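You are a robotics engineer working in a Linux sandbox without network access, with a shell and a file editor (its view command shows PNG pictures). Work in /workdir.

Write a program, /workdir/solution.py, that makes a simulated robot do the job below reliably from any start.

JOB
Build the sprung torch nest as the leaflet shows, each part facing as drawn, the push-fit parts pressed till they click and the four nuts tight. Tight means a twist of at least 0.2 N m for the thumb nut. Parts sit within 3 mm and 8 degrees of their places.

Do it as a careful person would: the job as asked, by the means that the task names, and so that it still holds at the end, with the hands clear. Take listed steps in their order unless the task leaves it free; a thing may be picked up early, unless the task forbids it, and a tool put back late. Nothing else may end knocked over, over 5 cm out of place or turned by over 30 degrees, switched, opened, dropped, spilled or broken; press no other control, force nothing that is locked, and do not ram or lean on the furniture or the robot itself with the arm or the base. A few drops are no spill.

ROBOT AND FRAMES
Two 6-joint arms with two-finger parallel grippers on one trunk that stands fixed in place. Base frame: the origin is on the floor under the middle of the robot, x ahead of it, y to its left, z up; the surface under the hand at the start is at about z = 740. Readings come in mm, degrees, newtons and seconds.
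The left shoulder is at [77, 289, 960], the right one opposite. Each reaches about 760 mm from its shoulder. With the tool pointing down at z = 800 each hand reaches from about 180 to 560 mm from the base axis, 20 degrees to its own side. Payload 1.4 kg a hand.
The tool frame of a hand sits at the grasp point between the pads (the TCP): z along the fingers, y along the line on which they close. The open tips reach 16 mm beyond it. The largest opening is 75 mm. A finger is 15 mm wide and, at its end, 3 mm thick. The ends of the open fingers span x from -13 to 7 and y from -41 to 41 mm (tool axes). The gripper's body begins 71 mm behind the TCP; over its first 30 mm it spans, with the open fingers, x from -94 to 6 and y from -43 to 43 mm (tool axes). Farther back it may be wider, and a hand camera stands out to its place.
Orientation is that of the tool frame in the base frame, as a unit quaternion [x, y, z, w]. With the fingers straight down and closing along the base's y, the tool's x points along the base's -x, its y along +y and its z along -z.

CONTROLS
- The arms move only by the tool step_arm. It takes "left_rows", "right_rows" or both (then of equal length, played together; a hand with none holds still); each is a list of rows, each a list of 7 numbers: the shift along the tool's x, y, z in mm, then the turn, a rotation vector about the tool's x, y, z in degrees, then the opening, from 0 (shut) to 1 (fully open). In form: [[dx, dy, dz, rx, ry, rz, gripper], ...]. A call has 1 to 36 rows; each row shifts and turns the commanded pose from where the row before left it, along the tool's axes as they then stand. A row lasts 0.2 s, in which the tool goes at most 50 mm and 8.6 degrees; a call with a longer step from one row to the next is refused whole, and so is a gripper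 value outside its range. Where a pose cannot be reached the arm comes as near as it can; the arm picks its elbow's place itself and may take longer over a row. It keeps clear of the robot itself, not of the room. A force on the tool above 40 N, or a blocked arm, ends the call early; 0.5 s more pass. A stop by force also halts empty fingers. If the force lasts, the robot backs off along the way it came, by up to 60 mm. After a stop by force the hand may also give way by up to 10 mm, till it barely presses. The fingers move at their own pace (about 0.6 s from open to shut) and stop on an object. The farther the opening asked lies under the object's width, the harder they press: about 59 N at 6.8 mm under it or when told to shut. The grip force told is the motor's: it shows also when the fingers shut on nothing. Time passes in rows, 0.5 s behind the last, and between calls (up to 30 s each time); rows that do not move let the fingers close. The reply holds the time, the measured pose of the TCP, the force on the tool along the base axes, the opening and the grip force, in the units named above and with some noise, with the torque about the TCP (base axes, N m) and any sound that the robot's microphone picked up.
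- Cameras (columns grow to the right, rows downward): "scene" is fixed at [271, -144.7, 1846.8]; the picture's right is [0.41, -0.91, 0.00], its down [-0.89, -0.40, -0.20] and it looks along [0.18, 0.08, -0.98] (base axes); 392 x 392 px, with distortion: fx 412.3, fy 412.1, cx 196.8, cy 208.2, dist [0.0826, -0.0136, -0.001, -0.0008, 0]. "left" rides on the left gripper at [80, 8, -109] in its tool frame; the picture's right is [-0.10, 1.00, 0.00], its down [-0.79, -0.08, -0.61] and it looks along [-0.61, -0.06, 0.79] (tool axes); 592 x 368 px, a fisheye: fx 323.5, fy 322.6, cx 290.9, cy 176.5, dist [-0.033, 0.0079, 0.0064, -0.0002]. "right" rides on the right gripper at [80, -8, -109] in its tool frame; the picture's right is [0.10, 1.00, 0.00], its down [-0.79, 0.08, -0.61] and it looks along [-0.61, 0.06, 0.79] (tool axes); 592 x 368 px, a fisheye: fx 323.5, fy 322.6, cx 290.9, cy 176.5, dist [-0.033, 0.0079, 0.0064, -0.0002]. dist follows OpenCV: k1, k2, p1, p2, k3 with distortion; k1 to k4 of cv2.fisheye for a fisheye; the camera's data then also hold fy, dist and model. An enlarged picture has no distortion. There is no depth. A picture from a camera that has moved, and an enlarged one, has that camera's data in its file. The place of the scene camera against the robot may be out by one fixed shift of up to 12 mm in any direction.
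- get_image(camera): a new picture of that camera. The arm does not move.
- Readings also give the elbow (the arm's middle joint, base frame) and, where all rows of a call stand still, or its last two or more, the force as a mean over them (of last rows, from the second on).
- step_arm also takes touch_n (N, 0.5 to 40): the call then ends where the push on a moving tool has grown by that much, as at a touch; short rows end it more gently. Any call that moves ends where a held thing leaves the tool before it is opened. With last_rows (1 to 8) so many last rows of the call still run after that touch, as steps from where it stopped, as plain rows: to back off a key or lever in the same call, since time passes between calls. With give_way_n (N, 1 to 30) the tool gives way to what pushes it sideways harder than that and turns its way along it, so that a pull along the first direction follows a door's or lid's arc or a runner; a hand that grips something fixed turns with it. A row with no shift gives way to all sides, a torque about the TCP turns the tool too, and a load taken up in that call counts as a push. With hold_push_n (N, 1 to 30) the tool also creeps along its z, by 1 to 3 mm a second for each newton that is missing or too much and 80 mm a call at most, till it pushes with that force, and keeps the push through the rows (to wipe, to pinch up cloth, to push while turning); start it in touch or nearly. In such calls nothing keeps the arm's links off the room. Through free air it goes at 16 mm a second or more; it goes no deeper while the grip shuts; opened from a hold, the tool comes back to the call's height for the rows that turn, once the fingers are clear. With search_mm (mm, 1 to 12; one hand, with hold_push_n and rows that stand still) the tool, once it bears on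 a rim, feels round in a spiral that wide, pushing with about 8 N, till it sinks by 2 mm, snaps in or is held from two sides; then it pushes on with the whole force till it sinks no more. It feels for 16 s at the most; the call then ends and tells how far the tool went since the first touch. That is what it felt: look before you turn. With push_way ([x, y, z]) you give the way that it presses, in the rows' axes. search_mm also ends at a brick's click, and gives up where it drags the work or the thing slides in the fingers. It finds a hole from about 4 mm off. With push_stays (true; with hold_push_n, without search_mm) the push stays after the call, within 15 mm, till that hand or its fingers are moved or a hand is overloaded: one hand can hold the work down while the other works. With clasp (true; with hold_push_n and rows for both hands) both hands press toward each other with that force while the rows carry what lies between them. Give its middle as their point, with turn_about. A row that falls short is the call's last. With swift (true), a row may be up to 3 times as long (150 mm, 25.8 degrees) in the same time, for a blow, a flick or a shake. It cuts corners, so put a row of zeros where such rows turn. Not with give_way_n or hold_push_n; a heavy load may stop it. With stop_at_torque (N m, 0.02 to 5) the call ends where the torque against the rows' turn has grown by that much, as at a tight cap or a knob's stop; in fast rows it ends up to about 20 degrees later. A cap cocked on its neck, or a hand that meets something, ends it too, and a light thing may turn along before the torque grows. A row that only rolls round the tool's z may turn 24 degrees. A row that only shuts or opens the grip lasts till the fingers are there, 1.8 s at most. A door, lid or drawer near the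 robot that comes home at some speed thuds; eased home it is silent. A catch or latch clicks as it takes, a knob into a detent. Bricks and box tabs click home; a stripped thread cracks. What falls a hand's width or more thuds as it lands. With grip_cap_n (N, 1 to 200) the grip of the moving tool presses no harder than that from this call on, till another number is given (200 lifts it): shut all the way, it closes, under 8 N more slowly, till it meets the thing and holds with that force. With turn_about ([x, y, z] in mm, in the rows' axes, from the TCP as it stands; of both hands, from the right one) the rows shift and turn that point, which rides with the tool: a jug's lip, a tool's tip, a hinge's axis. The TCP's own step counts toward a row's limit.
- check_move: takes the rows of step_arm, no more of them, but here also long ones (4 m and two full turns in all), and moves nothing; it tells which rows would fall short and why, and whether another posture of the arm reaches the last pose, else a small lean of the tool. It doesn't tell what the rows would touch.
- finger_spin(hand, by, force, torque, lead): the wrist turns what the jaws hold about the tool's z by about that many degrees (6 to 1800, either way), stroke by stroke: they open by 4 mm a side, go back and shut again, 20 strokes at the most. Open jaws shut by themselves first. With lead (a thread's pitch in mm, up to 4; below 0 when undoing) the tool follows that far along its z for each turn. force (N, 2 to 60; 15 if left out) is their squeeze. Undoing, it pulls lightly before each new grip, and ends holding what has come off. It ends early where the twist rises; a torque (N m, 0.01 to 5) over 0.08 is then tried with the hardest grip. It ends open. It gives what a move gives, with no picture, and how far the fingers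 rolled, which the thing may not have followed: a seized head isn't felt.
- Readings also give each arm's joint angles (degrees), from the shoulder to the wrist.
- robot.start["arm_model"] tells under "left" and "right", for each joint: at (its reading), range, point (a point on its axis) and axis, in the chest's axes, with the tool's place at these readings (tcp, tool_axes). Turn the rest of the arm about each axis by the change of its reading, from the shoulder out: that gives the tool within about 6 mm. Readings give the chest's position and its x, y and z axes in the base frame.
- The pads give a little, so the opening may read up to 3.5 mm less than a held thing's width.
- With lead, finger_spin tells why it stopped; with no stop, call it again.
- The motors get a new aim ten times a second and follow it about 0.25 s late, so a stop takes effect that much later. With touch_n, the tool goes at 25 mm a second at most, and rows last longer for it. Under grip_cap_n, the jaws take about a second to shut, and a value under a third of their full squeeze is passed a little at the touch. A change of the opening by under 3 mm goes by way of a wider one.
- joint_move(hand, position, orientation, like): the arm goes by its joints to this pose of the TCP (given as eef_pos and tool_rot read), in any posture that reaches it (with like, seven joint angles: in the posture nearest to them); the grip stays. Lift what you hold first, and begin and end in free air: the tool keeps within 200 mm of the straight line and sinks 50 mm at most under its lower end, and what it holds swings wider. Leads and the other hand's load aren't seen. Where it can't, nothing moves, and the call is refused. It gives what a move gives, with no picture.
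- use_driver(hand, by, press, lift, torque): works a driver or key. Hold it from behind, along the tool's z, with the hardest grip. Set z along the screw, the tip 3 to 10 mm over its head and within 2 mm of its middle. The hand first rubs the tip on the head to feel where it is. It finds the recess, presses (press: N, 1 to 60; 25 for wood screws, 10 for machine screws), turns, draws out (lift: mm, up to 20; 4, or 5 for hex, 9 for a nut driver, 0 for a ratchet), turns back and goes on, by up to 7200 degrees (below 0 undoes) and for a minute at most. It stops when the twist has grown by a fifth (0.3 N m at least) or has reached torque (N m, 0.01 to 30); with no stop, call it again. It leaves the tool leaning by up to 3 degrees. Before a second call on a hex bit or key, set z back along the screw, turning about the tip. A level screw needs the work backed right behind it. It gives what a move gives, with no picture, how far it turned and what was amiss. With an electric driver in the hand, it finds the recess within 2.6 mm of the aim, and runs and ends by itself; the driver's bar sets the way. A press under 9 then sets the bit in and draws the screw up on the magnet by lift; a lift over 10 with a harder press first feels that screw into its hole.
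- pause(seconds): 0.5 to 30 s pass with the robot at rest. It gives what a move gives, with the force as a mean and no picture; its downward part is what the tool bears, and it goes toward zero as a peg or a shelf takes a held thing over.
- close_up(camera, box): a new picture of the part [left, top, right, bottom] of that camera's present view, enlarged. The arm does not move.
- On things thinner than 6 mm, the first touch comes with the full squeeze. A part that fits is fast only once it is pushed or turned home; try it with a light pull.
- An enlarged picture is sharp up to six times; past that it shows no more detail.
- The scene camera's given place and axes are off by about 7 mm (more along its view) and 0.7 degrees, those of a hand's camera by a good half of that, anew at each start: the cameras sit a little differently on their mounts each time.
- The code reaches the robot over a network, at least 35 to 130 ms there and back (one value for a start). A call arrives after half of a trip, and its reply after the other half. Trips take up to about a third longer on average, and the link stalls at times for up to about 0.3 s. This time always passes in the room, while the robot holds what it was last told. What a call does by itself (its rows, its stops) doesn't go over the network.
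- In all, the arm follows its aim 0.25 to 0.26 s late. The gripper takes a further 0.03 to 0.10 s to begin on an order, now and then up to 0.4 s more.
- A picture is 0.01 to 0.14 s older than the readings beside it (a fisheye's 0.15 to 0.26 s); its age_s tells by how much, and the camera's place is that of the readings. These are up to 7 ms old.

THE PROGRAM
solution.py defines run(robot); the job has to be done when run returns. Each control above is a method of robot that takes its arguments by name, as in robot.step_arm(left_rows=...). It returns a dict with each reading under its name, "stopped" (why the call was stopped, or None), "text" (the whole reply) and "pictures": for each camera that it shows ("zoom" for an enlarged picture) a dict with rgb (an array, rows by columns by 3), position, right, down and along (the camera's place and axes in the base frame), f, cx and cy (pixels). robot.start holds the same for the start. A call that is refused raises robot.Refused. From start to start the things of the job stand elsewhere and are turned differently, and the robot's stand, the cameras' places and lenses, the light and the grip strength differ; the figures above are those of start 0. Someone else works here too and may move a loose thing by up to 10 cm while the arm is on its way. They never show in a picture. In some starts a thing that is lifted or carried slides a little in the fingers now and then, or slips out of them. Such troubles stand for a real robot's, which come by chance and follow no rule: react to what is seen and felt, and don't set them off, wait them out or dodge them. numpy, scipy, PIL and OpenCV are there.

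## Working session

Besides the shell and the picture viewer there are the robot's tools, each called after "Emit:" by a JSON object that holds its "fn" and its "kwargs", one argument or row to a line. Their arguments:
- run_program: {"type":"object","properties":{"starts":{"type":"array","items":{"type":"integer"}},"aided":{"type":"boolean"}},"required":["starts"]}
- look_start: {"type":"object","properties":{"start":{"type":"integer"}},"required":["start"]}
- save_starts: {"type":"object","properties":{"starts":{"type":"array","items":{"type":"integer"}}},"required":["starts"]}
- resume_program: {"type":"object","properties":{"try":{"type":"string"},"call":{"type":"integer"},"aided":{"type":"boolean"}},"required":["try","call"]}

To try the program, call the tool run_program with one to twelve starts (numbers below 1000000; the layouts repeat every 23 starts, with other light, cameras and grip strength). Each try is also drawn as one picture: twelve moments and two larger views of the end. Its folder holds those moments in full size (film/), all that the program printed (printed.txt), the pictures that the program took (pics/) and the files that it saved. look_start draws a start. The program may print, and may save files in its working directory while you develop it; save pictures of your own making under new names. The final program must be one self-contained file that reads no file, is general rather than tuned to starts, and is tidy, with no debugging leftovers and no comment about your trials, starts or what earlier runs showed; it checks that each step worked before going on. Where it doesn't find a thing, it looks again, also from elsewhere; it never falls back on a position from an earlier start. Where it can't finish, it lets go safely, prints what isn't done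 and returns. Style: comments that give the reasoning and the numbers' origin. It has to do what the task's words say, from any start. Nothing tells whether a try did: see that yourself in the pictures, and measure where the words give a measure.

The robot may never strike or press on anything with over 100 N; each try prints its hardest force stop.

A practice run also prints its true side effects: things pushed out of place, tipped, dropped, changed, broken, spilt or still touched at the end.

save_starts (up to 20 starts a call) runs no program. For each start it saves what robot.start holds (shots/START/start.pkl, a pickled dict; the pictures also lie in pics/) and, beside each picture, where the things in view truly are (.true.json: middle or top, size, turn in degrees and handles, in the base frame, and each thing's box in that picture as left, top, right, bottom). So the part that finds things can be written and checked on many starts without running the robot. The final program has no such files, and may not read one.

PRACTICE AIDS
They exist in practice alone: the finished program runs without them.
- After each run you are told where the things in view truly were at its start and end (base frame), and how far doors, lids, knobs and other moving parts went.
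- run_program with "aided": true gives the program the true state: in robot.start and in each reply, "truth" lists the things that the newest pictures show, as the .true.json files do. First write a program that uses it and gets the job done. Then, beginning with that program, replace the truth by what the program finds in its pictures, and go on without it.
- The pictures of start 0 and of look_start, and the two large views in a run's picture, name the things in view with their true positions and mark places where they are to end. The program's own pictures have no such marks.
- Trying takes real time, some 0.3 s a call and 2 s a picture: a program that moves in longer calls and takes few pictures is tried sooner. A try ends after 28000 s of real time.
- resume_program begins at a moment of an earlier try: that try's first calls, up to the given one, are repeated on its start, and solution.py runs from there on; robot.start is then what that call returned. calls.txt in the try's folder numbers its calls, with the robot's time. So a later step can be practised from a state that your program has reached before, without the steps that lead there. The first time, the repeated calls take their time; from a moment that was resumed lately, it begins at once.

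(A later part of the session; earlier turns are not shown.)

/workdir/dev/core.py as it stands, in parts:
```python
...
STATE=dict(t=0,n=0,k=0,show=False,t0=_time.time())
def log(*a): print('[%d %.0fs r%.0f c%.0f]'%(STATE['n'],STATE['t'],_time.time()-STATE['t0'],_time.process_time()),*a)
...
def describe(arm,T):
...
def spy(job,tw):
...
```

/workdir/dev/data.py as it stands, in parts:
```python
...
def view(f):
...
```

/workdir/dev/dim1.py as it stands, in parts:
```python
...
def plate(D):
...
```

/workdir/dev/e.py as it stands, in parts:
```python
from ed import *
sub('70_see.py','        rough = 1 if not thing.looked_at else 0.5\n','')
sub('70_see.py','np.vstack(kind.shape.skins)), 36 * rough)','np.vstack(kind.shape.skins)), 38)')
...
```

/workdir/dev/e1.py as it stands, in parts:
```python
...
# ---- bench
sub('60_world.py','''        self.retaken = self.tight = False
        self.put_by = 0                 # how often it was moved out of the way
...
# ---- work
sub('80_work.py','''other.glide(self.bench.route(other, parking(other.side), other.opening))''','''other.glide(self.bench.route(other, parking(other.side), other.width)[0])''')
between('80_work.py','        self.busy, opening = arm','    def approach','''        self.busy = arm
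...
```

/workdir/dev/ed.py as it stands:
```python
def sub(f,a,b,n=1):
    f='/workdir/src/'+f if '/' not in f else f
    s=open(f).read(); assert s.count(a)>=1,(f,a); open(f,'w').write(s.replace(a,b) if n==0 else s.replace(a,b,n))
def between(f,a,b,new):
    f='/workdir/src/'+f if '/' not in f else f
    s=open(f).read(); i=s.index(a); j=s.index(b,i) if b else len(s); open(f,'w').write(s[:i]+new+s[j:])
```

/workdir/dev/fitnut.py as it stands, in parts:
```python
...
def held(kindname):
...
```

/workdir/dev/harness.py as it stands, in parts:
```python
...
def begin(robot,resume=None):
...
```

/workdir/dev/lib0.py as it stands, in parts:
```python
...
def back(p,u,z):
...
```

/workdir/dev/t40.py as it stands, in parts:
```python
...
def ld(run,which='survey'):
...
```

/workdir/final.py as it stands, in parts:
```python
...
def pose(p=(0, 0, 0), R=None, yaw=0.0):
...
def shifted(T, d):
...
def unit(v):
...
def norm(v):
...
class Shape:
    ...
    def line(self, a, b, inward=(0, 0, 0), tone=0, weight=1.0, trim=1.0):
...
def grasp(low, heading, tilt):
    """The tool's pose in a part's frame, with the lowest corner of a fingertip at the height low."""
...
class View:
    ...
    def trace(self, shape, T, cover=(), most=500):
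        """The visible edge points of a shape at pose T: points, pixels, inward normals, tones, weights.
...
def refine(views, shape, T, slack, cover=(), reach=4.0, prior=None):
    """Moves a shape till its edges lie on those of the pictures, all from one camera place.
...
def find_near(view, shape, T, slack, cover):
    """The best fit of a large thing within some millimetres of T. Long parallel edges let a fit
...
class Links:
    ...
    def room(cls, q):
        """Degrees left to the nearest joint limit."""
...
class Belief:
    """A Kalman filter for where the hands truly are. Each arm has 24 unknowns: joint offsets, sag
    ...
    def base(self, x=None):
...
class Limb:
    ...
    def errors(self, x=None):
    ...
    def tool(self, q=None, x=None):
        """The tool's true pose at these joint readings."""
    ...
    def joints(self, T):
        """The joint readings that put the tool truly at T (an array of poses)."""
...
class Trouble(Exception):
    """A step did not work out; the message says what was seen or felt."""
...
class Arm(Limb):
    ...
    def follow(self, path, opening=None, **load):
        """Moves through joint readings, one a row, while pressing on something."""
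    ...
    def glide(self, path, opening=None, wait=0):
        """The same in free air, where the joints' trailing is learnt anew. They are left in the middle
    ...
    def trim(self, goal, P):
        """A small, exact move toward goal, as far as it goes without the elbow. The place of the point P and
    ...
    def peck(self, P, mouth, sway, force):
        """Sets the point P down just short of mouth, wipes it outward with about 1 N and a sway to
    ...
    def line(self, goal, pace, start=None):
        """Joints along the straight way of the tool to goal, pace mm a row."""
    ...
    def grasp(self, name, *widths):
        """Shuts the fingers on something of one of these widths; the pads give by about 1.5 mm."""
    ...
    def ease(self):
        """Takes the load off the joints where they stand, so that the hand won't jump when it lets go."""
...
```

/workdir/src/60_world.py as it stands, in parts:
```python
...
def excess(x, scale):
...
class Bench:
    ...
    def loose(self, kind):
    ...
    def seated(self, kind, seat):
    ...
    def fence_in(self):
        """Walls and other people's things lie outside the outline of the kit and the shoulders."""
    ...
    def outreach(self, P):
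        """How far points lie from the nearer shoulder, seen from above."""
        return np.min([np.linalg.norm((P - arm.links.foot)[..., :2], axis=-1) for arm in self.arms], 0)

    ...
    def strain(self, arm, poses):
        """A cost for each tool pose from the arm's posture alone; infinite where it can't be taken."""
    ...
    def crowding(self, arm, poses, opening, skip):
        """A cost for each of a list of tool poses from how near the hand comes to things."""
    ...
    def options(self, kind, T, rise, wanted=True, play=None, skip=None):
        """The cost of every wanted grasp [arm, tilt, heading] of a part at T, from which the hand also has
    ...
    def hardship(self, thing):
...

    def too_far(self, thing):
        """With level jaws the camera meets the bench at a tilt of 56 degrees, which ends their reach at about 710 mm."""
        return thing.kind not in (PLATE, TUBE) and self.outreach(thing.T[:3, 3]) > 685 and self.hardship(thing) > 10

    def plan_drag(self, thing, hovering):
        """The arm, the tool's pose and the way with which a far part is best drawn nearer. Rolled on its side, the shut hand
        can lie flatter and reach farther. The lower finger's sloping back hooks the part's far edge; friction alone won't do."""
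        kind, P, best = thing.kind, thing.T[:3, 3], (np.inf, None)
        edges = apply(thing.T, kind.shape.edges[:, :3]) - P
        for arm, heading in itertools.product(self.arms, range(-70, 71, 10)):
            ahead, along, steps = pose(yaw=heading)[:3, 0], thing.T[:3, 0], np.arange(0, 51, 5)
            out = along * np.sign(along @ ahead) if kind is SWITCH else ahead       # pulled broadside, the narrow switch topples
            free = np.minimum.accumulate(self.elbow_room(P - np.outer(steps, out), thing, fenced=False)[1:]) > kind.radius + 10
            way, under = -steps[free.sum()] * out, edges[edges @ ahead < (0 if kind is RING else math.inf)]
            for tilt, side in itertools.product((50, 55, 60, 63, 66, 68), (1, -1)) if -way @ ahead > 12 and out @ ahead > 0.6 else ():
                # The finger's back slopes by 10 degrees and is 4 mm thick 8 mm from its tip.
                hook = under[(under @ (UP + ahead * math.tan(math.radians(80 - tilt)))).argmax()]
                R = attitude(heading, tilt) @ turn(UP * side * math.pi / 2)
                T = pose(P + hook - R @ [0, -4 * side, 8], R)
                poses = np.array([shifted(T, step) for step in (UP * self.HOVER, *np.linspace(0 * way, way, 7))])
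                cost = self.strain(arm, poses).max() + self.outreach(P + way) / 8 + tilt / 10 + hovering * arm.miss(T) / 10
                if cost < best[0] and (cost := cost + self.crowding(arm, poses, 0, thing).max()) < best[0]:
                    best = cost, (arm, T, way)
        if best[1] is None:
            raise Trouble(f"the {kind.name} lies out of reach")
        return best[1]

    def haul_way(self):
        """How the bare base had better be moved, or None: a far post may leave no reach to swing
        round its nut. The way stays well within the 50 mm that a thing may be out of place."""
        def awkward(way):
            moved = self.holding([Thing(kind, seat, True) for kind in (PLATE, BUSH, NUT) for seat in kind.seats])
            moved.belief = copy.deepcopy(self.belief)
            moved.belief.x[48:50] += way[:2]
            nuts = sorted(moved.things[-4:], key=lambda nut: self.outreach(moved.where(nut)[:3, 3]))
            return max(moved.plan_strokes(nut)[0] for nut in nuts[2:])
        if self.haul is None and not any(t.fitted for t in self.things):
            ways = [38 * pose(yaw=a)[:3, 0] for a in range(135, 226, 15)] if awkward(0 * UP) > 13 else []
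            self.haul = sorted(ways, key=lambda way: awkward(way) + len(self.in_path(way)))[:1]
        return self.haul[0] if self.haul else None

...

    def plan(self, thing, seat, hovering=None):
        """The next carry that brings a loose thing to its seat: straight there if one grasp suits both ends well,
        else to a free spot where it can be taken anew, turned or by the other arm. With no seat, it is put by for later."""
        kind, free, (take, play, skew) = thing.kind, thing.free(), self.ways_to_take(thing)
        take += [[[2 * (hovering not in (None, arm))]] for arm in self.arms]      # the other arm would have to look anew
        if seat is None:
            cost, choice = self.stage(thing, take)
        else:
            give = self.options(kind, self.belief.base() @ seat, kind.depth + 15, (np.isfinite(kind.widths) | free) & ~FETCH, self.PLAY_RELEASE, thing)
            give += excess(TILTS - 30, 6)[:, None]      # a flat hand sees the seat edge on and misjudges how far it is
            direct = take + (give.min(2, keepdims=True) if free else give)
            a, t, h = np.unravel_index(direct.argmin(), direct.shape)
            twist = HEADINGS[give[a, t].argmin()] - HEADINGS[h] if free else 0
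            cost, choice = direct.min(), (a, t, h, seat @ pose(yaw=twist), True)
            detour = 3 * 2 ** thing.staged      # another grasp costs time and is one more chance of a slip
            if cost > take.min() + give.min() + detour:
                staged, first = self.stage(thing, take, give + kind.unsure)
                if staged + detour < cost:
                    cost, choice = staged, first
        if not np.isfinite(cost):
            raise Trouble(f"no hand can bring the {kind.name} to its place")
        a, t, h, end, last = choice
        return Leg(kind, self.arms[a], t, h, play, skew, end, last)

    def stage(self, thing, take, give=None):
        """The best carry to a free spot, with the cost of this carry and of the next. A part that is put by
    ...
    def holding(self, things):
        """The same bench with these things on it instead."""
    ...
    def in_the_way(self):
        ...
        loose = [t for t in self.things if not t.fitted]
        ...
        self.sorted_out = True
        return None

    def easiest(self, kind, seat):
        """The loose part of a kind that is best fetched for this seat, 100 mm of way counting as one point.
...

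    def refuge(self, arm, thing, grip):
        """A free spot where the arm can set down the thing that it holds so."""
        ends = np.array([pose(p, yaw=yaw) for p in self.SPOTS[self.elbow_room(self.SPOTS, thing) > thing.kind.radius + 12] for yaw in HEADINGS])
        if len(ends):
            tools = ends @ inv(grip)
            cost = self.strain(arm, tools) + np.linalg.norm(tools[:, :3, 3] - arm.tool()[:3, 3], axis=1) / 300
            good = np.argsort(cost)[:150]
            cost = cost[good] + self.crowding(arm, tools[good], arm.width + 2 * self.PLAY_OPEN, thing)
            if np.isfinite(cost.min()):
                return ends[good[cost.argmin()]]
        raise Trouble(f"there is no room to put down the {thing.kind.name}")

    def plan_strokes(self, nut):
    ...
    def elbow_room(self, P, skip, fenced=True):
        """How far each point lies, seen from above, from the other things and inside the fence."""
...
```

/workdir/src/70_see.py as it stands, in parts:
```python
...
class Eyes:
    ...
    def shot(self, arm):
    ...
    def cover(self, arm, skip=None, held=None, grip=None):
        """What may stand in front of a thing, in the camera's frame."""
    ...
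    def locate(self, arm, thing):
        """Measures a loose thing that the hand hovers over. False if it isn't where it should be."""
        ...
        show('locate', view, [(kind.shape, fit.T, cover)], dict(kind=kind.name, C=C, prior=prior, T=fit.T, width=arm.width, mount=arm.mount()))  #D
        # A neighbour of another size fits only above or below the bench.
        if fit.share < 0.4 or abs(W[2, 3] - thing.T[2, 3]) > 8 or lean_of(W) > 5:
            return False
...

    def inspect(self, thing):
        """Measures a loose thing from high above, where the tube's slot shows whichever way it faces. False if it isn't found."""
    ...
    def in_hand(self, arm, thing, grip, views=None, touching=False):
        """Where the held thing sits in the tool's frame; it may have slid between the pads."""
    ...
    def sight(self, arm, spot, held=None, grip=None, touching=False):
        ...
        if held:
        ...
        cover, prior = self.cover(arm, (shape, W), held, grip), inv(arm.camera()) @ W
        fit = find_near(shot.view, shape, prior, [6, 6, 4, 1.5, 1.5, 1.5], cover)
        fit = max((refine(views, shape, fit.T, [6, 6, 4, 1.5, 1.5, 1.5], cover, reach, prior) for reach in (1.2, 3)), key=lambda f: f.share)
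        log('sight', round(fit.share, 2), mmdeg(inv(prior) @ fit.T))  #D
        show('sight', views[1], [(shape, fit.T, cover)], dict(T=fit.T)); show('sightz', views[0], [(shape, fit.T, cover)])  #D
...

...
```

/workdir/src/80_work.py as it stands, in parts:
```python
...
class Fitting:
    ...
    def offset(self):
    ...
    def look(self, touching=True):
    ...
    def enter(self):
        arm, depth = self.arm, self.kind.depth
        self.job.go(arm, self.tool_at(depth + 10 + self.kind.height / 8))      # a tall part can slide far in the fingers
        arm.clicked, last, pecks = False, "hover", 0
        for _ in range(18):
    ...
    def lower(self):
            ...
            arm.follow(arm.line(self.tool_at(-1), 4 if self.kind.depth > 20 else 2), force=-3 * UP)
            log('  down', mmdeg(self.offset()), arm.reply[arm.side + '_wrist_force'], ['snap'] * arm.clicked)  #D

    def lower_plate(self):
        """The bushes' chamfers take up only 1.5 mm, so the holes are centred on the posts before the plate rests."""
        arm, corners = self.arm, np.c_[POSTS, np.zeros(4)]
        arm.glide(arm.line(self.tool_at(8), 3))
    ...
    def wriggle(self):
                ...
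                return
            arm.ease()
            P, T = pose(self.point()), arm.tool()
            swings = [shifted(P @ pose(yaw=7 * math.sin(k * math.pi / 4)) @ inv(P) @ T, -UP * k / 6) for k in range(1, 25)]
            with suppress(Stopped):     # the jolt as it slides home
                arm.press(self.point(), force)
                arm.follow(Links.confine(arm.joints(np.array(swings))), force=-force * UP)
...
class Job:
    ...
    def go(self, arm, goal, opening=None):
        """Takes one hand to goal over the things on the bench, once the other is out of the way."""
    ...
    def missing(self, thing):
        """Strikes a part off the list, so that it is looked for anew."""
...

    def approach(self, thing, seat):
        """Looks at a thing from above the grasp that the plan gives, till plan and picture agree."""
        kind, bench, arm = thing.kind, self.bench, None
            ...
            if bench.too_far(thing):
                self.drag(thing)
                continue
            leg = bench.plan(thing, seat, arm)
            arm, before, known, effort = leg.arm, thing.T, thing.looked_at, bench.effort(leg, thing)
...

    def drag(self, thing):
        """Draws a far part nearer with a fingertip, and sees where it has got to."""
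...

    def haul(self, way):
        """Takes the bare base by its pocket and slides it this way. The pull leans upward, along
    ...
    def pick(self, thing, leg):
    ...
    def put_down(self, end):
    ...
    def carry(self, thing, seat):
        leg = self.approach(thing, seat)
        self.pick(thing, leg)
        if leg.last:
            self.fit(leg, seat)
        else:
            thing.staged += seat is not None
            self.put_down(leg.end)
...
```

```bash
cd /workdir/dev; cat > e50.py <<'E'
from ed import *
# sight
sub('70_see.py','''        fit = find_near(shot.view, shape, prior, [6, 6, 4, 1.5, 1.5, 1.5], cover)
        fit = max((refine(views, shape, fit.T, [6, 6, 4, 1.5, 1.5, 1.5], cover, reach, prior) for reach in (1.2, 3)), key=lambda f: f.share)
''','''        slack, plate = [6, 6, 4, 1.5, 1.5, 1.5], self.bench.seated(PLATE, PLATE.seats[0])
        if held and held.kind is PLATE: log('  edges', len(shot.view.trace(shape, prior, cover)[0]))  #D
        if held and held.kind is PLATE and len(shot.view.trace(shape, prior, cover)[0]) < 30:
            return views, grip          # the plate hides the base, so the last measure stands
        if plate and plate.home and plate not in self.bench.members:
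            # Of the base, only the posts' ends show now. The plate isn't centred yet, but leads to them within 2 mm.
            lid = find_near(shot.view, PLATE.shape, prior @ plate.T, slack, self.cover(arm, (PLATE.shape, W @ plate.T), held, grip))
            starts, slack = [lid.T @ inv(plate.T)], [2, 2, 1, 0.5, 0.5, 1]
        else:
            starts = [prior, find_near(shot.view, shape, prior, slack, cover).T]
        fit = max((refine(views, shape, S, slack, cover, reach, starts[0]) for S in starts for reach in (1.2, 3, 5)), key=lambda f: f.share)
''')
sub('70_see.py','''        # A neighbour of another size fits only above or below the bench.
        if fit.share < 0.4 or''','''        # A neighbour of another size fits only poorly, or above or below the bench.
        if fit.share < 0.4 + 0.004 * norm((W - thing.T)[:3, 3]) or''')
sub('80_work.py','''        self.job.go(arm, self.tool_at(depth + 10 + self.kind.height / 8))      # a tall part can slide far in the fingers
''','''        hover = depth + 10 + self.kind.height / 8       # a tall part can slide far in the fingers
        if self.kind is PLATE and abs(self.job.grip[1, 1]) > 0.7:
            # Held lengthwise, the plate hides the base till the posts come through, so the first look is from beside it.
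            T = self.tool_at(hover)
            self.job.go(arm, shifted(T, 60 * T[:3, 1] * np.sign(T[:3, 1] @ (arm.links.foot - T[:3, 3]))))
            self.look(False)
        self.job.go(arm, self.tool_at(hover))
''')
sub('80_work.py','''['snap'] * arm.clicked)  #D

    def lower_plate''','''['snap'] * arm.clicked)  #D
            if self.offset()[2, 3] > max(16, self.kind.depth - 14):        # a bush may rest on the plate, 8 mm up
                raise Trouble(f"the {self.kind.name} does not slide down its post")

    def lower_plate''')
sub('80_work.py','''                arm.ease()
                part = arm.tool() @ job.grip
''','''                arm.ease()
                if self.look()[1] > -2:
                    raise Trouble(f"the {self.kind.name} has not gone in")
                part = arm.tool() @ job.grip
''')
# rake
between('60_world.py','    def too_far(self, thing):','    def haul_way','''    def too_far(self, thing):
        """Low over the bench, the camera meets it at a tilt of 56 degrees, which ends the reach at about 710 mm.
        That can be mended for the parts that go into the tube or round it."""
        return thing.kind not in (PLATE, SENSOR, TUBE) and self.outreach(thing.T[:3, 3]) > 685 and self.hardship(thing) > 12

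    def plan_rake(self, thing, wanted=FETCH):
        """Held high up by a flat hand, the tube reaches 50 mm farther. Gives the way on which it best
        draws a part nearer when it is set over it, and the cost of each of its grasps for that."""
        kind, P, best = thing.kind, thing.T[:3, 3], (np.inf, None)
        rest = self.holding([t for t in self.things if t is not thing and t.kind is not TUBE])
        first = rest.options(TUBE, pose(P), kind.height + 20, wanted, 1)
        for heading in range(105, 256, 15):
            give = first
            for length in range(15, 91, 15):
                way = length * pose(yaw=heading)[:3, 0]
                give = np.maximum(give, rest.options(TUBE, pose(P + way), kind.height + 20, np.isfinite(give), 1))
                if np.isinf(give.min()) or rest.elbow_room(P[None] + way, None, fenced=False)[0] < max(kind.radius, TUBE.radius) + 6:
                    break
                cost = give.min() + self.outreach(P + way) / 20
                if length > 15 and cost < best[0]:
                    moved = copy.copy(thing)
                    moved.T = shifted(thing.T, way)
                    best = min(best, (cost + min(rest.hardship(moved), 20), (way, give)), key=lambda b: b[0])
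        if best[1] is None:
            raise Trouble(f"the {kind.name} lies out of reach")
        return best[1]

    def close_view(self, arm, thing):
        """A pose from which this arm sees a far part from near by, stretched much as it will be with the tube."""
        P = thing.T[:3, 3]
        heading = math.degrees(math.atan2(*(P - arm.links.foot)[1::-1]))
        # The picture's lower edge leaves the part in view up to a height of 64 mm and 0.58 of the way back.
        spots = [(back, up, heading + aside, tilt) for back in range(20, 161, 20) for up in range(50, 65 + int(0.58 * back), 20)
                 for aside in (-20, 0, 20) for tilt in (40, 50)]
        poses = np.array([shifted(pose(P) @ grasp(up, h, tilt), -back * pose(yaw=h)[:3, 0]) for back, up, h, tilt in spots])
        cost = self.strain(arm, poses) + self.crowding(arm, poses, arm.FULL, None) + np.linalg.norm(poses[:, :3, 3] - P, axis=1) / 15
        if np.isinf(cost.min()):
            raise Trouble(f"no hand gets a close look at the {thing.kind.name}")
        return poses[cost.argmin()]

''')
sub('60_world.py','''np.linalg.norm((P - arm.links.foot)[..., :2], axis=-1)''','''np.linalg.norm((P - arm.links.foot - arm.errors()[Belief.SHIFT])[..., :2], axis=-1)''')
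sub('60_world.py','''    def plan(self, thing, seat, hovering=None):''','''    def plan(self, thing, seat, hovering=None, give=None):''')
sub('60_world.py','''With no seat, it is put by for later."""''','''With no seat, it is put by for later.
        give: the costs of its grasps at the seat, if they are known and its facing there doesn't matter."""''')
sub('60_world.py','''            give = self.options(kind, self.belief.base() @ seat, kind.depth + 15, (np.isfinite(kind.widths) | free) & ~FETCH, self.PLAY_RELEASE, thing)
            give += excess(TILTS - 30, 6)[:, None]      # a flat hand sees the seat edge on and misjudges how far it is
            direct = take + (give.min(2, keepdims=True) if free else give)
''','''            free = free or give is not None
            if give is None:
                give = self.options(kind, self.belief.base() @ seat, kind.depth + 15, (np.isfinite(kind.widths) | free) & ~FETCH, self.PLAY_RELEASE, thing)
                give += excess(TILTS - 30, 6)[:, None]      # a flat hand sees the seat edge on and misjudges how far it is
            there = give.min(2, keepdims=True) if free else give
            direct = take + there
''')
sub('60_world.py','self.stage(thing, take, give + kind.unsure)','self.stage(thing, take, there + kind.unsure)')
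sub('60_world.py','''        ends = np.array([pose(p, yaw=yaw) for p in self.SPOTS[self.elbow_room(self.SPOTS, thing) > thing.kind.radius + 12] for yaw in HEADINGS])
        if len(ends):
            tools = ends @ inv(grip)
            cost = self.strain(arm, tools) + np.linalg.norm(tools[:, :3, 3] - arm.tool()[:3, 3], axis=1) / 300
            good = np.argsort(cost)[:150]
            cost = cost[good] + self.crowding(arm, tools[good], arm.width + 2 * self.PLAY_OPEN, thing)
            if np.isfinite(cost.min()):
                return ends[good[cost.argmin()]]
        raise Trouble(f"there is no room to put down the {thing.kind.name}")
''','''        room = self.elbow_room(self.SPOTS, thing) - thing.kind.radius
        ends = np.array([pose(p, yaw=yaw) for p in self.SPOTS[room > 12] for yaw in HEADINGS])
        if len(ends):
            tools = ends @ inv(grip)
            cost = self.strain(arm, tools) + np.linalg.norm(tools[:, :3, 3] - arm.tool()[:3, 3], axis=1) / 300
            cost += np.repeat(excess(60 - room[room > 12], 40), len(HEADINGS))
            good = np.argsort(cost)[:150]
            cost = cost[good] + self.crowding(arm, tools[good], arm.width + 2 * self.PLAY_OPEN, thing)
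            if np.isfinite(cost.min()):
                return ends[good[cost.argmin()]]
        return thing.T
''')
sub('60_world.py','''can set down the thing that it holds so."""''','''can set down the thing that it holds so, or else the place that it came from."""''')
between('80_work.py','    def drag(self, thing):','    def haul(self','''    def rake(self, thing):
        """Sets the tube over a far part and draws it nearer. The flat hand can't see the tube's foot,
        so it measures the part before, from nearly the same posture. A nut leaves 4 mm of play."""
        bench, height = self.bench, thing.kind.height
        way, give = bench.plan_rake(thing)
        a, tube = give.min((1, 2)).argmin(), bench.easiest(TUBE, TUBE.seats[0])
        arm, give[1 - a] = self.arms[a], np.inf
        log('rake', thing.kind.name, arm.side, way, give.min())  #D
        self.go(arm, bench.close_view(arm, thing), arm.FULL)
        arm.rest()
        if not self.eyes.locate(arm, thing):
            raise self.missing(thing)
        way, give = bench.plan_rake(thing, FETCH & np.isfinite(give.min((1, 2), keepdims=True)))
        leg = self.approach(tube, inv(self.belief.base()) @ pose(thing.T[:3, 3]), give)
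        self.pick(tube, leg)
        if not leg.last:
            tube.staged += 1
            self.put_down(leg.end)
            return
        over, tube.staged = self.belief.base() @ leg.end, 0

        def tool_at(step):
            return shifted(over, step) @ inv(self.grip)

        def foot():
            return (arm.tool() @ self.grip)[:3, 3]

        self.go(arm, tool_at(UP * (height + 20)))
        arm.rest()
        grip = self.eyes.in_hand(arm, tube, self.grip)
        self.grip = self.grip if grip is None else grip
        arm.glide(arm.line(tool_at(UP * (height + 8)), 2))
        for _ in range(4):
            log('  over', foot() - over[:3, 3], np.degrees(arm.q).round(), spy(self, 1))  #D
            if norm((foot() - over[:3, 3])[:2]) < 0.9:
                break
            arm.trim(tool_at(UP * (height + 8)), foot())
        arm.follow(arm.line(tool_at(UP * 2), 1.5))
        for sway in (2, 3.5, 5):
            log('  set', foot() - over[:3, 3], spy(self, 1))  #D
            if foot()[2] - over[2, 3] < 9:
                break
            arm.peck(foot(), np.r_[over[:2, 3], foot()[2]], sway, 1)
            arm.follow(arm.line(tool_at(UP * 2), 1.5))
        else:
            raise Trouble(f"the tube does not go over the {thing.kind.name}")
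        arm.follow(arm.line(tool_at(UP * 3 + way), 2.5))
        log('  drawn', foot() - over[:3, 3], spy(self, 1))  #D
        way -= unit(way) * np.clip(17.6 - thing.kind.radius, 2, 5)      # back by the play, so that the tube rises clear of the part
        arm.glide(arm.line(tool_at(UP * 3 + way), 1))
        arm.glide(arm.line(tool_at(UP * (height + 20) + way), 2.5))
        thing.T = shifted(thing.T, way)
        self.put_down(bench.refuge(arm, tube, self.grip))
        if not self.eyes.inspect(thing):
            raise self.missing(thing)

''')
sub('80_work.py','''    def approach(self, thing, seat):
        """Looks at a thing from above the grasp that the plan gives, till plan and picture agree."""''','''    def approach(self, thing, seat, give=None):
        """Looks at a thing from above the grasp that the plan gives, till plan and picture agree. None if it lies too far."""''')
sub('80_work.py','''                self.drag(thing)
                continue
            leg = bench.plan(thing, seat, arm)''','''                return None
            leg = bench.plan(thing, seat, arm, give)''')
sub('80_work.py','''        leg = self.approach(thing, seat)
        self.pick(thing, leg)
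''','''        leg = self.approach(thing, seat)
        if leg is None:
            self.rake(thing)
            return
        self.pick(thing, leg)
''')
E
python3 e50.py; cat > t42.py <<'E'
from t40 import *
import time
for run,kind,T in (('052_start65',NUT,pose((792.5,-348,740))),('052_start60',SWITCH,pose((724,-8,740),yaw=-60)),('052_start63',NUT,pose((772,-311,740))),('052_start65',NUT,pose((815,-348,740))),('052_start58',BUSH,pose((729,-26,740)))):
    job=ld(run); b=job.bench
    t=max(b.loose(kind),key=lambda t:b.outreach(t.T[:3,3])); t.T=T; t.looked_at=True; b.fence_in()
    t0=time.time(); print(run,b.outreach(T[:3,3]),b.too_far(t))
    way,give=b.plan_rake(t); a,ti,h=np.unravel_index(give.argmin(),give.shape); arm=job.arms[a]
    print(way,give.min(),describe(arm,pose(T[:3,3])@TUBE.grasps[ti,h]),give.min(2)[a,-5:],time.time()-t0)
    V=b.close_view(arm,t); print('view',describe(arm,V),V[2,3])
    give[1-a]=np.inf; tube=b.loose(TUBE)[0]; tube.looked_at=True
    for _ in range(3):
        leg=b.plan(tube,inv(job.belief.base())@pose(T[:3,3]),None,give); print('  leg',leg.last,leg.arm.side,describe(leg.arm,tube.T@leg.grasp),describe(leg.arm,(job.belief.base() if leg.last else np.eye(4))@leg.end@leg.grasp),time.time()-t0)
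        if leg.last: break
        tube.T=leg.end; tube.staged+=1
    t.T=shifted(t.T,way); arm.width=41; arm.q=arm.joints((job.belief.base()@leg.end@leg.grasp)[None])[0]; E=b.refuge(arm,tube,inv(leg.grasp)); print('  refuge',describe(arm,E@leg.grasp))
E
python3 t42.py
```

```text
052_start65 737.552439246217 True
[-86.93  23.29   0.  ] 5.7726091153590895 (781,-346) h-10 t70 q[-2 75 32  5  9  2] [ inf  inf  inf 5.77 8.29] 0.9357016086578369
view (711,-312) h-24 t50 q[ 3 69 35 31 21 17] 805.6469128568175
  leg True right (325,-223) h-50 t70 q[ 47  24 119  57  70 108] (781,-346) h-10 t70 q[-2 75 32  5  9  2] 1.756887674331665
  refuge (563,-300) h-0 t70 q[  1  36 115 -39   2  -1]
052_start60 721.1609535628638 True
[-77.94 -45.     0.  ] 4.796688868576394 (713,-10) h10 t70 q[28 72 40  2 16  5] [ inf  inf 9.62 4.8   inf] 2.1493723392486572
view (616,-15) h4 t50 q[32 57 53 26 20 18] 825.6469128568175
  leg True right (653,-74) h10 t70 q[ 24  54  77 -17  12   4] (713,-10) h10 t70 q[28 72 40  2 16  5] 2.196976661682129
  refuge (540,119) h30 t70 q[ 45  54  76 -17  13   4]
052_start63 728.0951506422387 True
[-86.93  23.29   0.  ] 5.344808442522918 (761,-309) h-10 t70 q[ 2 72 38  4 12  0] [ inf  inf  inf 5.34 8.22] 1.0331408977508545
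view (708,-287) h-21 t50 q[ 6 72 28 37 21 14] 805.6469128568175
  leg True right (421,-110) h-10 t70 q[ 43  29 125 -28  49  21] (761,-309) h-10 t70 q[ 2 72 38  4 12  0] 1.8172366619110107
  refuge (564,-252) h10 t70 q[  5  38 111 -35  -4  -6]
052_start65 760.0103928534284 True
[-86.93  23.29   0.  ] 9.232524954080818 (803,-346) h-10 t80 q[-1 82 27 -7 10  1] [ inf  inf  inf  inf 9.23] 0.8880293369293213
view (715,-304) h-24 t50 q[ 4 71 31 33 22 18] 805.6469128568175
  leg False right (330,-232) h10 t18 q[ 15  10 123  32   3   3] (548,-151) h20 t18 q[17 55 49 60  0 -4] 2.028346300125122
  leg True right (538,-154) h20 t80 q[ 16  43 120 -61  -3  -2] (803,-346) h-10 t80 q[-1 82 27 -7 10  1] 3.4565744400024414
  refuge (563,-246) h-20 t80 q[ 17  45 112 -53  38   7]
052_start58 722.6509493634237 True
[-90.   0.   0.] 4.04891168670009 (718,-28) h10 t70 q[25 71 40  1 13  7] [ inf  inf 7.66 4.05  inf] 1.33030104637146
view (660,-29) h2 t50 q[27 70 33 31 18 18] 805.6469128568175
  leg True right (324,-329) h-70 t70 q[ 25  20 124  49  68 105] (718,-28) h10 t70 q[25 71 40  1 13  7] 1.956308126449585
  refuge (539,-227) h10 t70 q[  7  33 121 -43  -4   0]
```

```bash
cd /workdir; ls runs/052_start{65,60,63,58}/ck_*survey*; python3 - <<'E'
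import sys; sys.path.insert(0,'dev')
from ed import *
between('/workdir/dev/core.py',"    return [(t['centre'],t['yaw']) for t in r.get",None,"    return [(t['name'][-4:],t['centre'],t['yaw'],t.get('tilt')) for t in r.get('truth',[]) if STATE['spy'](t)]\n")
E
cat > solution.py <<'E'
import sys; sys.path.insert(0,'/workdir/dev')
from harness import *
def run(robot):
    job=begin(robot,('052_start65',48)); b=job.bench; core.STATE['strict']=True; b.haul=[]
    core.STATE['spy']=lambda t:'tube' in t['name'] or 'nut' in t['name'] and t['centre'][0]>650
    t=max(b.loose(NUT),key=lambda t:t.T[0,3])
    try:
        while b.too_far(t): job.carry(t,None)
    except Exception: traceback.print_exc(file=sys.stdout)
    log(spy(job,1))
E
```

```text
runs/052_start58/ck_0022_survey.pkl
runs/052_start60/ck_0022_survey.pkl
runs/052_start63/ck_0022_survey.pkl
runs/052_start65/ck_0048_survey.pkl
```

Emit:
{"fn": "resume_program", "kwargs": {
  "try": "052_start65",
  "call": 48,
  "aided": true
}}

```text
start 65: the program ran to its end; ended at 177 s after 44 calls; force stops 0; side effects: none; picture: runs/053_start65/film.png
truly, at the start (base frame, mm): nest base middle [601.0, -25.0, 779.0], turned 172.0 degrees; die spring middle [352.0, 267.0, 755.0], turned -172.0 degrees; die spring middle [547.0, 201.0, 755.0], turned 109.0 degrees; die spring middle [416.0, -248.0, 755.0], turned 72.0 degrees; die spring middle [481.0, 162.0, 755.0], turned -27.0 degrees; nest plate middle [650.0, 170.0, 751.0], turned -90.0 degrees; guide bush middle [696.0, -376.0, 748.0], turned 16.0 degrees; guide bush middle [329.0, -365.0, 748.0], turned -36.0 degrees; guide bush middle [429.0, 48.0, 748.0], turned 38.0 degrees; guide bush middle [475.0, -246.0, 748.0], turned 102.0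 degrees; limit switch middle [498.0, 311.0, 755.0], turned 167.0 degrees; stop buffer middle [737.0, 200.0, 753.0], turned -75.0 degrees; stop buffer middle [358.0, 206.0, 753.0], turned -176.0 degrees; thumb nut middle [787.0, -351.0, 747.0], turned -174.0 degrees; thumb nut middle [416.0, -118.0, 747.0], turned 74.0 degrees; thumb nut middle [422.0, -38.0, 747.0], turned -179.0 degrees
truly, at the end (base frame, mm): nest base middle [601.0, -25.0, 779.0], turned 172.0 degrees; die spring middle [352.0, 267.0, 755.0], turned -172.0 degrees; die spring middle [547.0, 201.0, 755.0], turned 109.0 degrees; die spring middle [416.0, -248.0, 755.0], turned 72.0 degrees; die spring middle [481.0, 162.0, 755.0], turned -27.0 degrees; nest plate middle [650.0, 170.0, 751.0], turned -90.0 degrees; guide bush middle [696.0, -376.0, 748.0], turned 16.0 degrees; guide bush middle [329.0, -365.0, 748.0], turned -36.0 degrees; guide bush middle [429.0, 48.0, 748.0], turned 38.0 degrees; guide bush middle [475.0, -246.0, 748.0], turned 102.0 degrees; limit switch middle [498.0, 311.0, 755.0], turned 167.0 degrees; stop buffer middle [737.0, 200.0, 753.0], turned -75.0 degrees; stop buffer middle [358.0, 206.0, 753.0], turned -176.0 degrees; thumb nut middle [706.0, -331.0, 747.0], turned -166.0 degrees; thumb nut middle [416.0, -118.0, 747.0], turned 74.0 degrees; thumb nut middle [422.0, -38.0, 747.0], turned -179.0 degrees
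```

```bash
cd /workdir; cut -c1-220 runs/053_start65/out.txt
```

```text
[50 93s r56 c1] locate thumb nut [0.96] [12.9  -9.19  1.13] z 1.1 yaw 0 lean 0.3
[50 93s r57 c2] rake thumb nut right [-86.93  23.29   0.  ] 6.5464770364525595
[53 98s r60 c2] locate thumb nut [0.89] [2.11 0.59 0.2 ] z 1.3 yaw 0 lean 0.3
[55 104s r67 c3] locate tube [0.79 0.35 0.34 0.29 0.23] [2.26 0.4  0.14] z 0.1 yaw 0 lean 0.6
[56 104s r68 c4] slot 151 49.8 8.9
[56 104s r69 c5] leg tube right last (327,-223) h-49 t70 q[ 46  23 120  53  71 104] (784,-347) h-10 t70 q[-2 76 30  6  9  2]
[58 113s r77 c5] locate tube [0.94] [ 3.19 -0.06  0.26] z 0.4 yaw 151 lean 1.4
[62 118s r81 c5] in hand tube 0.84 [ 0.5 -0.4  0.4 -0.2 -1.   0. ]
[62 118s r81 c5]   at grasp [ 0.4 -0.4  0.9  0.1  0.3  0.1] [-0.45  0.72 -0.77]
[63 120s r82 c5]   width 40.1 (np.float64(42.0), np.float64(42.0))
[66 128s r91 c5] in hand tube 0.92 [ 1.3 -0.8 -0.8 -0.6 -0.4 -0. ]
[68 131s r94 c5]   over [-1.43  0.11 23.29] [-2. 74. 29. 10.  9.  2.] [(' nut', [787.0, -351.0, 747.0], -174.0, 0)]
[70 132s r95 c5]   over [ 0.67 -0.92 25.02] [-2. 74. 28.  9.  9.  2.] [(' nut', [787.0, -351.0, 747.0], -174.0, 0)]
[72 134s r97 c5]   over [-0.3  -0.93 22.83] [-2. 74. 28. 10.  9.  2.] [(' nut', [787.0, -351.0, 747.0], -174.0, 0)]
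[74 135s r98 c5]   over [-0.79 -0.25 21.53] [-2. 74. 29.  9.  9.  2.] [(' nut', [787.0, -351.0, 747.0], -174.0, 0)]
[76 139s r101 c5]   set [-1.08  1.2   3.05] [(' nut', [787.0, -351.0, 747.0], -174.0, 0)]
[78 147s r108 c5]   drawn [-85.85  21.82   0.39] [(' nut', [706.0, -331.0, 747.0], -166.0, 0)]
[82 156s r116 c6] in hand tube 0.9 [ 0.2 -0.1  0.  -0.1 -0.2  0. ]
[83 158s r118 c6]   put down [-2.4 -0.  -1.4  0.1  0.7 -0. ]
[87 168s r123 c6] locate thumb nut [0. 0. 0. 0. 0.] [-5.45  3.38 -8.35] z -7.0 yaw 0 lean 1.7
[89 172s r126 c6] locate thumb nut [0. 0. 0. 0. 0.] [ 9.99 19.67  9.6 ] z 10.9 yaw 4 lean 3.5
[91 177s r129 c6] locate thumb nut [0.92] [-0.47 -2.52  0.04] z 1.4 yaw 0 lean 0.4
[92 177s r130 c6] [(' nut', [706.0, -331.0, 747.0], -166.0, 0)]
```

```bash
cd /workdir; python3 - <<'E'
import sys; sys.path.insert(0,'dev')
from ed import *
sub('60_world.py','def refuge(self, arm, thing, grip):','def refuge(self, arm, thing, grip, wanted=None):')
sub('60_world.py','''or else the place that it came from."""''','''or else the place that it came from.
        It keeps out of the arm's way to the wanted thing."""''')
sub('60_world.py','''            good = np.argsort(cost)[:150]
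''','''            if wanted:
                across = unit(np.cross(UP, wanted.T[:3, 3] - arm.links.foot))
                cost += excess(130 - np.abs((ends - wanted.T)[:, :3, 3] @ across), 60)
            good = np.argsort(cost)[:150]
''')
sub('80_work.py','bench.refuge(arm, tube, self.grip)','bench.refuge(arm, tube, self.grip, thing)')
E
cat > solution.py <<'E'
import sys; sys.path.insert(0,'/workdir/dev')
from harness import *
def run(robot):
    job=begin(robot,('052_start60',22)); b=job.bench; core.STATE['strict']=True; b.haul=[]
    core.STATE['spy']=lambda t:'tube' in t['name'] or 'switch' in t['name'] or 'bush' in t['name'] and t['centre'][0]>550
    t=b.loose(SWITCH)[0]
    try:
        while b.too_far(t): job.carry(t,None)
        t=max(b.loose(BUSH),key=lambda t:t.T[0,3]); x=t.T[0,3]
        while t.T[0,3]>x-15: job.rake(t)
    except Exception: traceback.print_exc(file=sys.stdout)
    log(spy(job,1))
E
```

```text
(no output)
```

Emit:
{"fn": "resume_program", "kwargs": {
  "try": "052_start60",
  "call": 22,
  "aided": true
}}

```text
start 60: the program ran to its end; ended at 206 s after 88 calls; force stops 0; side effects: none; picture: runs/054_start60/film.png
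truly, at the start (base frame, mm): nest base middle [550.0, -55.0, 779.0], turned -90.0 degrees; die spring middle [460.0, 139.0, 755.0], turned 97.0 degrees; die spring middle [434.0, 4.0, 755.0], turned 48.0 degrees; die spring middle [454.0, 265.0, 755.0], turned -81.0 degrees; die spring middle [488.0, 203.0, 755.0], turned 136.0 degrees; nest plate middle [664.0, 177.0, 751.0], turned -96.0 degrees; guide bush middle [675.0, -149.0, 748.0], turned 58.0 degrees; guide bush middle [689.0, -238.0, 748.0], turned -42.0 degrees; guide bush middle [475.0, -331.0, 748.0], turned -103.0 degrees; guide bush middle [418.0, -130.0, 748.0], turned -29.0 degrees; limit switch middle [703.0, -1.0, 755.0], turned -59.0 degrees; stop buffer middle [391.0, 213.0, 753.0], turned 155.0 degrees; stop buffer middle [547.0, 208.0, 753.0], turned -128.0 degrees; thumb nut middle [611.0, -294.0, 747.0], turned -112.0 degrees; thumb nut middle [487.0, -274.0, 747.0], turned 70.0 degrees; thumb nut middle [562.0, -286.0, 747.0], turned 163.0 degrees
truly, at the end (base frame, mm): nest base middle [550.0, -55.0, 779.0], turned -90.0 degrees; die spring middle [460.0, 139.0, 755.0], turned 97.0 degrees; die spring middle [434.0, 4.0, 755.0], turned 48.0 degrees; die spring middle [454.0, 265.0, 755.0], turned -81.0 degrees; die spring middle [488.0, 203.0, 755.0], turned 136.0 degrees; nest plate middle [664.0, 177.0, 751.0], turned -96.0 degrees; guide bush middle [675.0, -149.0, 748.0], turned 58.0 degrees; guide bush middle [606.0, -237.0, 748.0], turned -44.0 degrees; guide bush middle [475.0, -331.0, 748.0], turned -103.0 degrees; guide bush middle [418.0, -130.0, 748.0], turned -29.0 degrees; limit switch middle [642.0, -62.0, 755.0], turned -54.0 degrees; stop buffer middle [391.0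, 213.0, 753.0], turned 155.0 degrees; stop buffer middle [547.0, 208.0, 753.0], turned -128.0 degrees; thumb nut middle [611.0, -294.0, 747.0], turned -112.0 degrees; thumb nut middle [487.0, -274.0, 747.0], turned 70.0 degrees; thumb nut middle [562.0, -286.0, 747.0], turned 163.0 degrees
```

```bash
cd /workdir; cut -c1-240 runs/054_start60/out.txt
```

```text
[24 40s r23 c2]   facing 0.91 0.65 0.26
[24 40s r23 c2] locate limit switch [0.51 0.61 0.91 0.66 0.53 0.89 0.74 0.43] [5.86 2.43 1.85] z 1.8 yaw -63 lean 0.9
[24 40s r25 c4] rake limit switch right [-63.64 -63.64   0.  ] 4.697599514445498
[27 48s r30 c4]   facing 0.87 0.59 0.53
[27 48s r30 c4] locate limit switch [0.87] [ 0.97 -1.01  2.71] z 4.6 yaw -60 lean 0.7
[29 54s r39 c6] locate tube [0.84] [ 0.89 -4.5   2.87] z 2.9 yaw 0 lean 0.2
[30 54s r41 c6] slot 108 19.2 5.2
[30 54s r41 c6] leg tube right last (653,-78) h8 t70 q[ 24  53  77 -17  14   5] (711,-5) h10 t70 q[28 71 39  3 16  6]
[32 60s r47 c6] locate tube [0.96] [0.65 2.84 0.56] z 3.4 yaw 108 lean 0.5
[36 65s r53 c6] in hand tube 0.96 [ 0.  -0.  -0.2  0.2 -0.5 -0. ]
[36 65s r53 c6]   at grasp [-1.2  1.5  0.2  0.  -0.3  0. ] [1.5  0.61 1.15]
[39 68s r57 c6] in hand tube 0.94 [-0.   0.1  0.3  0.1 -0.5 -0. ]
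[39 68s r57 c6]   at grasp [ 2.1  1.4  0.6  0.1  0.  -0. ] [ 1.39 -0.2  -2.19]
[40 70s r59 c6]   width 40.3 (np.float64(42.0), np.float64(42.0))
[43 75s r68 c7] in hand tube 0.96 [-1.1 -0.1  0.5  0.2  0.9 -0. ]
[45 77s r72 c7]   over [-3.8  -2.85 30.43] [28. 68. 38.  9. 16.  6.] [('bush', [675.0, -149.0, 748.0], 58.0, 0), ('bush', [689.0, -238.0, 748.0], -42.0, 0), ('itch', [703.0, -1.0, 755.0], -59.0, 0)]
[47 79s r75 c7]   over [-2.69  0.01 32.4 ] [28. 68. 38.  8. 16.  7.] [('bush', [675.0, -149.0, 748.0], 58.0, 0), ('bush', [689.0, -238.0, 748.0], -42.0, 0), ('itch', [703.0, -1.0, 755.0], -59.0, 0)]
[49 80s r78 c7]   over [-4.36 -0.94 28.14] [28. 68. 40.  7. 16.  6.] [('bush', [675.0, -149.0, 748.0], 58.0, 0), ('bush', [689.0, -238.0, 748.0], -42.0, 0), ('itch', [703.0, -1.0, 755.0], -59.0, 0)]
[51 82s r81 c7]   over [-0.66 -0.59 41.49] [28. 66. 41.  6. 16.  6.] [('bush', [675.0, -149.0, 748.0], 58.0, 0), ('bush', [689.0, -238.0, 748.0], -42.0, 0), ('itch', [703.0, -1.0, 755.0], -59.0, 0)]
[53 88s r90 c7]   set [0.63 0.15 1.92] [('bush', [675.0, -149.0, 748.0], 58.0, 0), ('bush', [689.0, -238.0, 748.0], -42.0, 0), ('itch', [703.0, -1.0, 755.0], -59.0, 0)]
[56 97s r105 c7]   drawn [-62.53 -63.56  -0.53] [('bush', [689.0, -238.0, 748.0], -42.0, 0), ('itch', [644.0, -61.0, 755.0], -54.0, 0)]
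[60 109s r124 c7] in hand tube 0.99 [ 0.2  0.   0.1  0.2 -0.1 -0. ]
[61 111s r127 c7]   put down [ 1.2 -4.7  4.4 -1.  -0.1  0.1]
[65 120s r137 c8]   facing 0.92 0.59 0.33
[65 120s r137 c8] locate limit switch [0.91 0.92 0.4  0.36 0.31 0.34 0.52 0.37] [-0.09 -0.37 -1.44] z 3.1 yaw -55 lean 0.7
[65 120s r138 c9] rake guide bush right [-90.   0.   0.] 2.514384561648122
[68 128s r143 c10] locate guide bush [0.87] [ 3.02 -0.83  1.91] z 1.9 yaw 0 lean 0.1
[71 137s r150 c11] locate tube [0.55 0.92 0.37] [-2.2  -3.96 -1.29] z -1.3 yaw 130 lean 0.5
[72 137s r151 c11] slot 131 12.3 8.4
[74 141s r154 c12] locate tube [0.88] [-0.12 -0.58  0.75] z -0.5 yaw 130 lean 0.3
[75 141s r155 c12] slot 131 103.5 19.7
[75 141s r155 c12] leg tube right last (544,119) h41 t50 q[41 58 51 24 -1 -1] (698,-239) h-10 t50 q[ 8 59 48 27 13 11]
[78 149s r160 c12] locate tube [0.8  0.86 0.63] [3.09 4.27 6.15] z 5.6 yaw 131 lean 0.4
[82 155s r163 c12] in hand tube 0.96 [ 1.4 -0.1  0.6 -0.3 -0.6  0. ]
[82 155s r163 c12]   at grasp [-0.2 -0.2  0.3  0.   0.   0. ] [-0.23  0.36 -0.01]
[83 157s r164 c12]   width 40.4 (np.float64(42.0), np.float64(42.0))
[86 164s r171 c13] in hand tube 0.98 [ 0.3 -0.1 -0.  -0.4  0.  -0. ]
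[88 166s r173 c13]   over [-4.55  0.64 18.52] [ 8. 58. 44. 33. 13. 11.] [('bush', [675.0, -149.0, 748.0], 58.0, 0), ('bush', [689.0, -238.0, 748.0], -42.0, 0), ('itch', [642.0, -62.0, 755.0], -54.0, 0)]
[90 168s r175 c13]   over [-3.19  0.11 18.61] [ 8. 58. 45. 33. 13. 11.] [('bush', [675.0, -149.0, 748.0], 58.0, 0), ('bush', [689.0, -238.0, 748.0], -42.0, 0), ('itch', [642.0, -62.0, 755.0], -54.0, 0)]
[92 169s r176 c13]   over [-2.57  0.83 19.04] [ 8. 58. 45. 32. 13. 11.] [('bush', [675.0, -149.0, 748.0], 58.0, 0), ('bush', [689.0, -238.0, 748.0], -42.0, 0), ('itch', [642.0, -62.0, 755.0], -54.0, 0)]
[94 171s r178 c13]   over [-2.02  1.48 20.25] [ 8. 58. 44. 33. 13. 12.] [('bush', [675.0, -149.0, 748.0], 58.0, 0), ('bush', [689.0, -238.0, 748.0], -42.0, 0), ('itch', [642.0, -62.0, 755.0], -54.0, 0)]
[97 175s r182 c13]   set [-0.42 -0.01  1.28] [('bush', [675.0, -149.0, 748.0], 58.0, 0), ('bush', [689.0, -238.0, 748.0], -42.0, 0), ('itch', [642.0, -62.0, 755.0], -54.0, 0)]
[100 184s r192 c13]   drawn [-90.33   2.75   0.18] [('bush', [675.0, -149.0, 748.0], 58.0, 0), ('bush', [606.0, -237.0, 748.0], -44.0, 0), ('itch', [642.0, -62.0, 755.0], -54.0, 0)]
[104 196s r204 c13] in hand tube 0.92 [ 0.1 -0.5  0.  -0.1 -0.1  0. ]
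[105 198s r206 c13]   put down [ 0.1 -3.  -0.3 -0.7 -0.2  0.1]
[109 206s r211 c13] locate guide bush [0.94] [-0.23  0.58 -0.58] z 1.3 yaw 0 lean 0.1
[110 206s r211 c13] [('bush', [675.0, -149.0, 748.0], 58.0, 0), ('bush', [606.0, -237.0, 748.0], -44.0, 0), ('itch', [642.0, -62.0, 755.0], -54.0, 0)]
```

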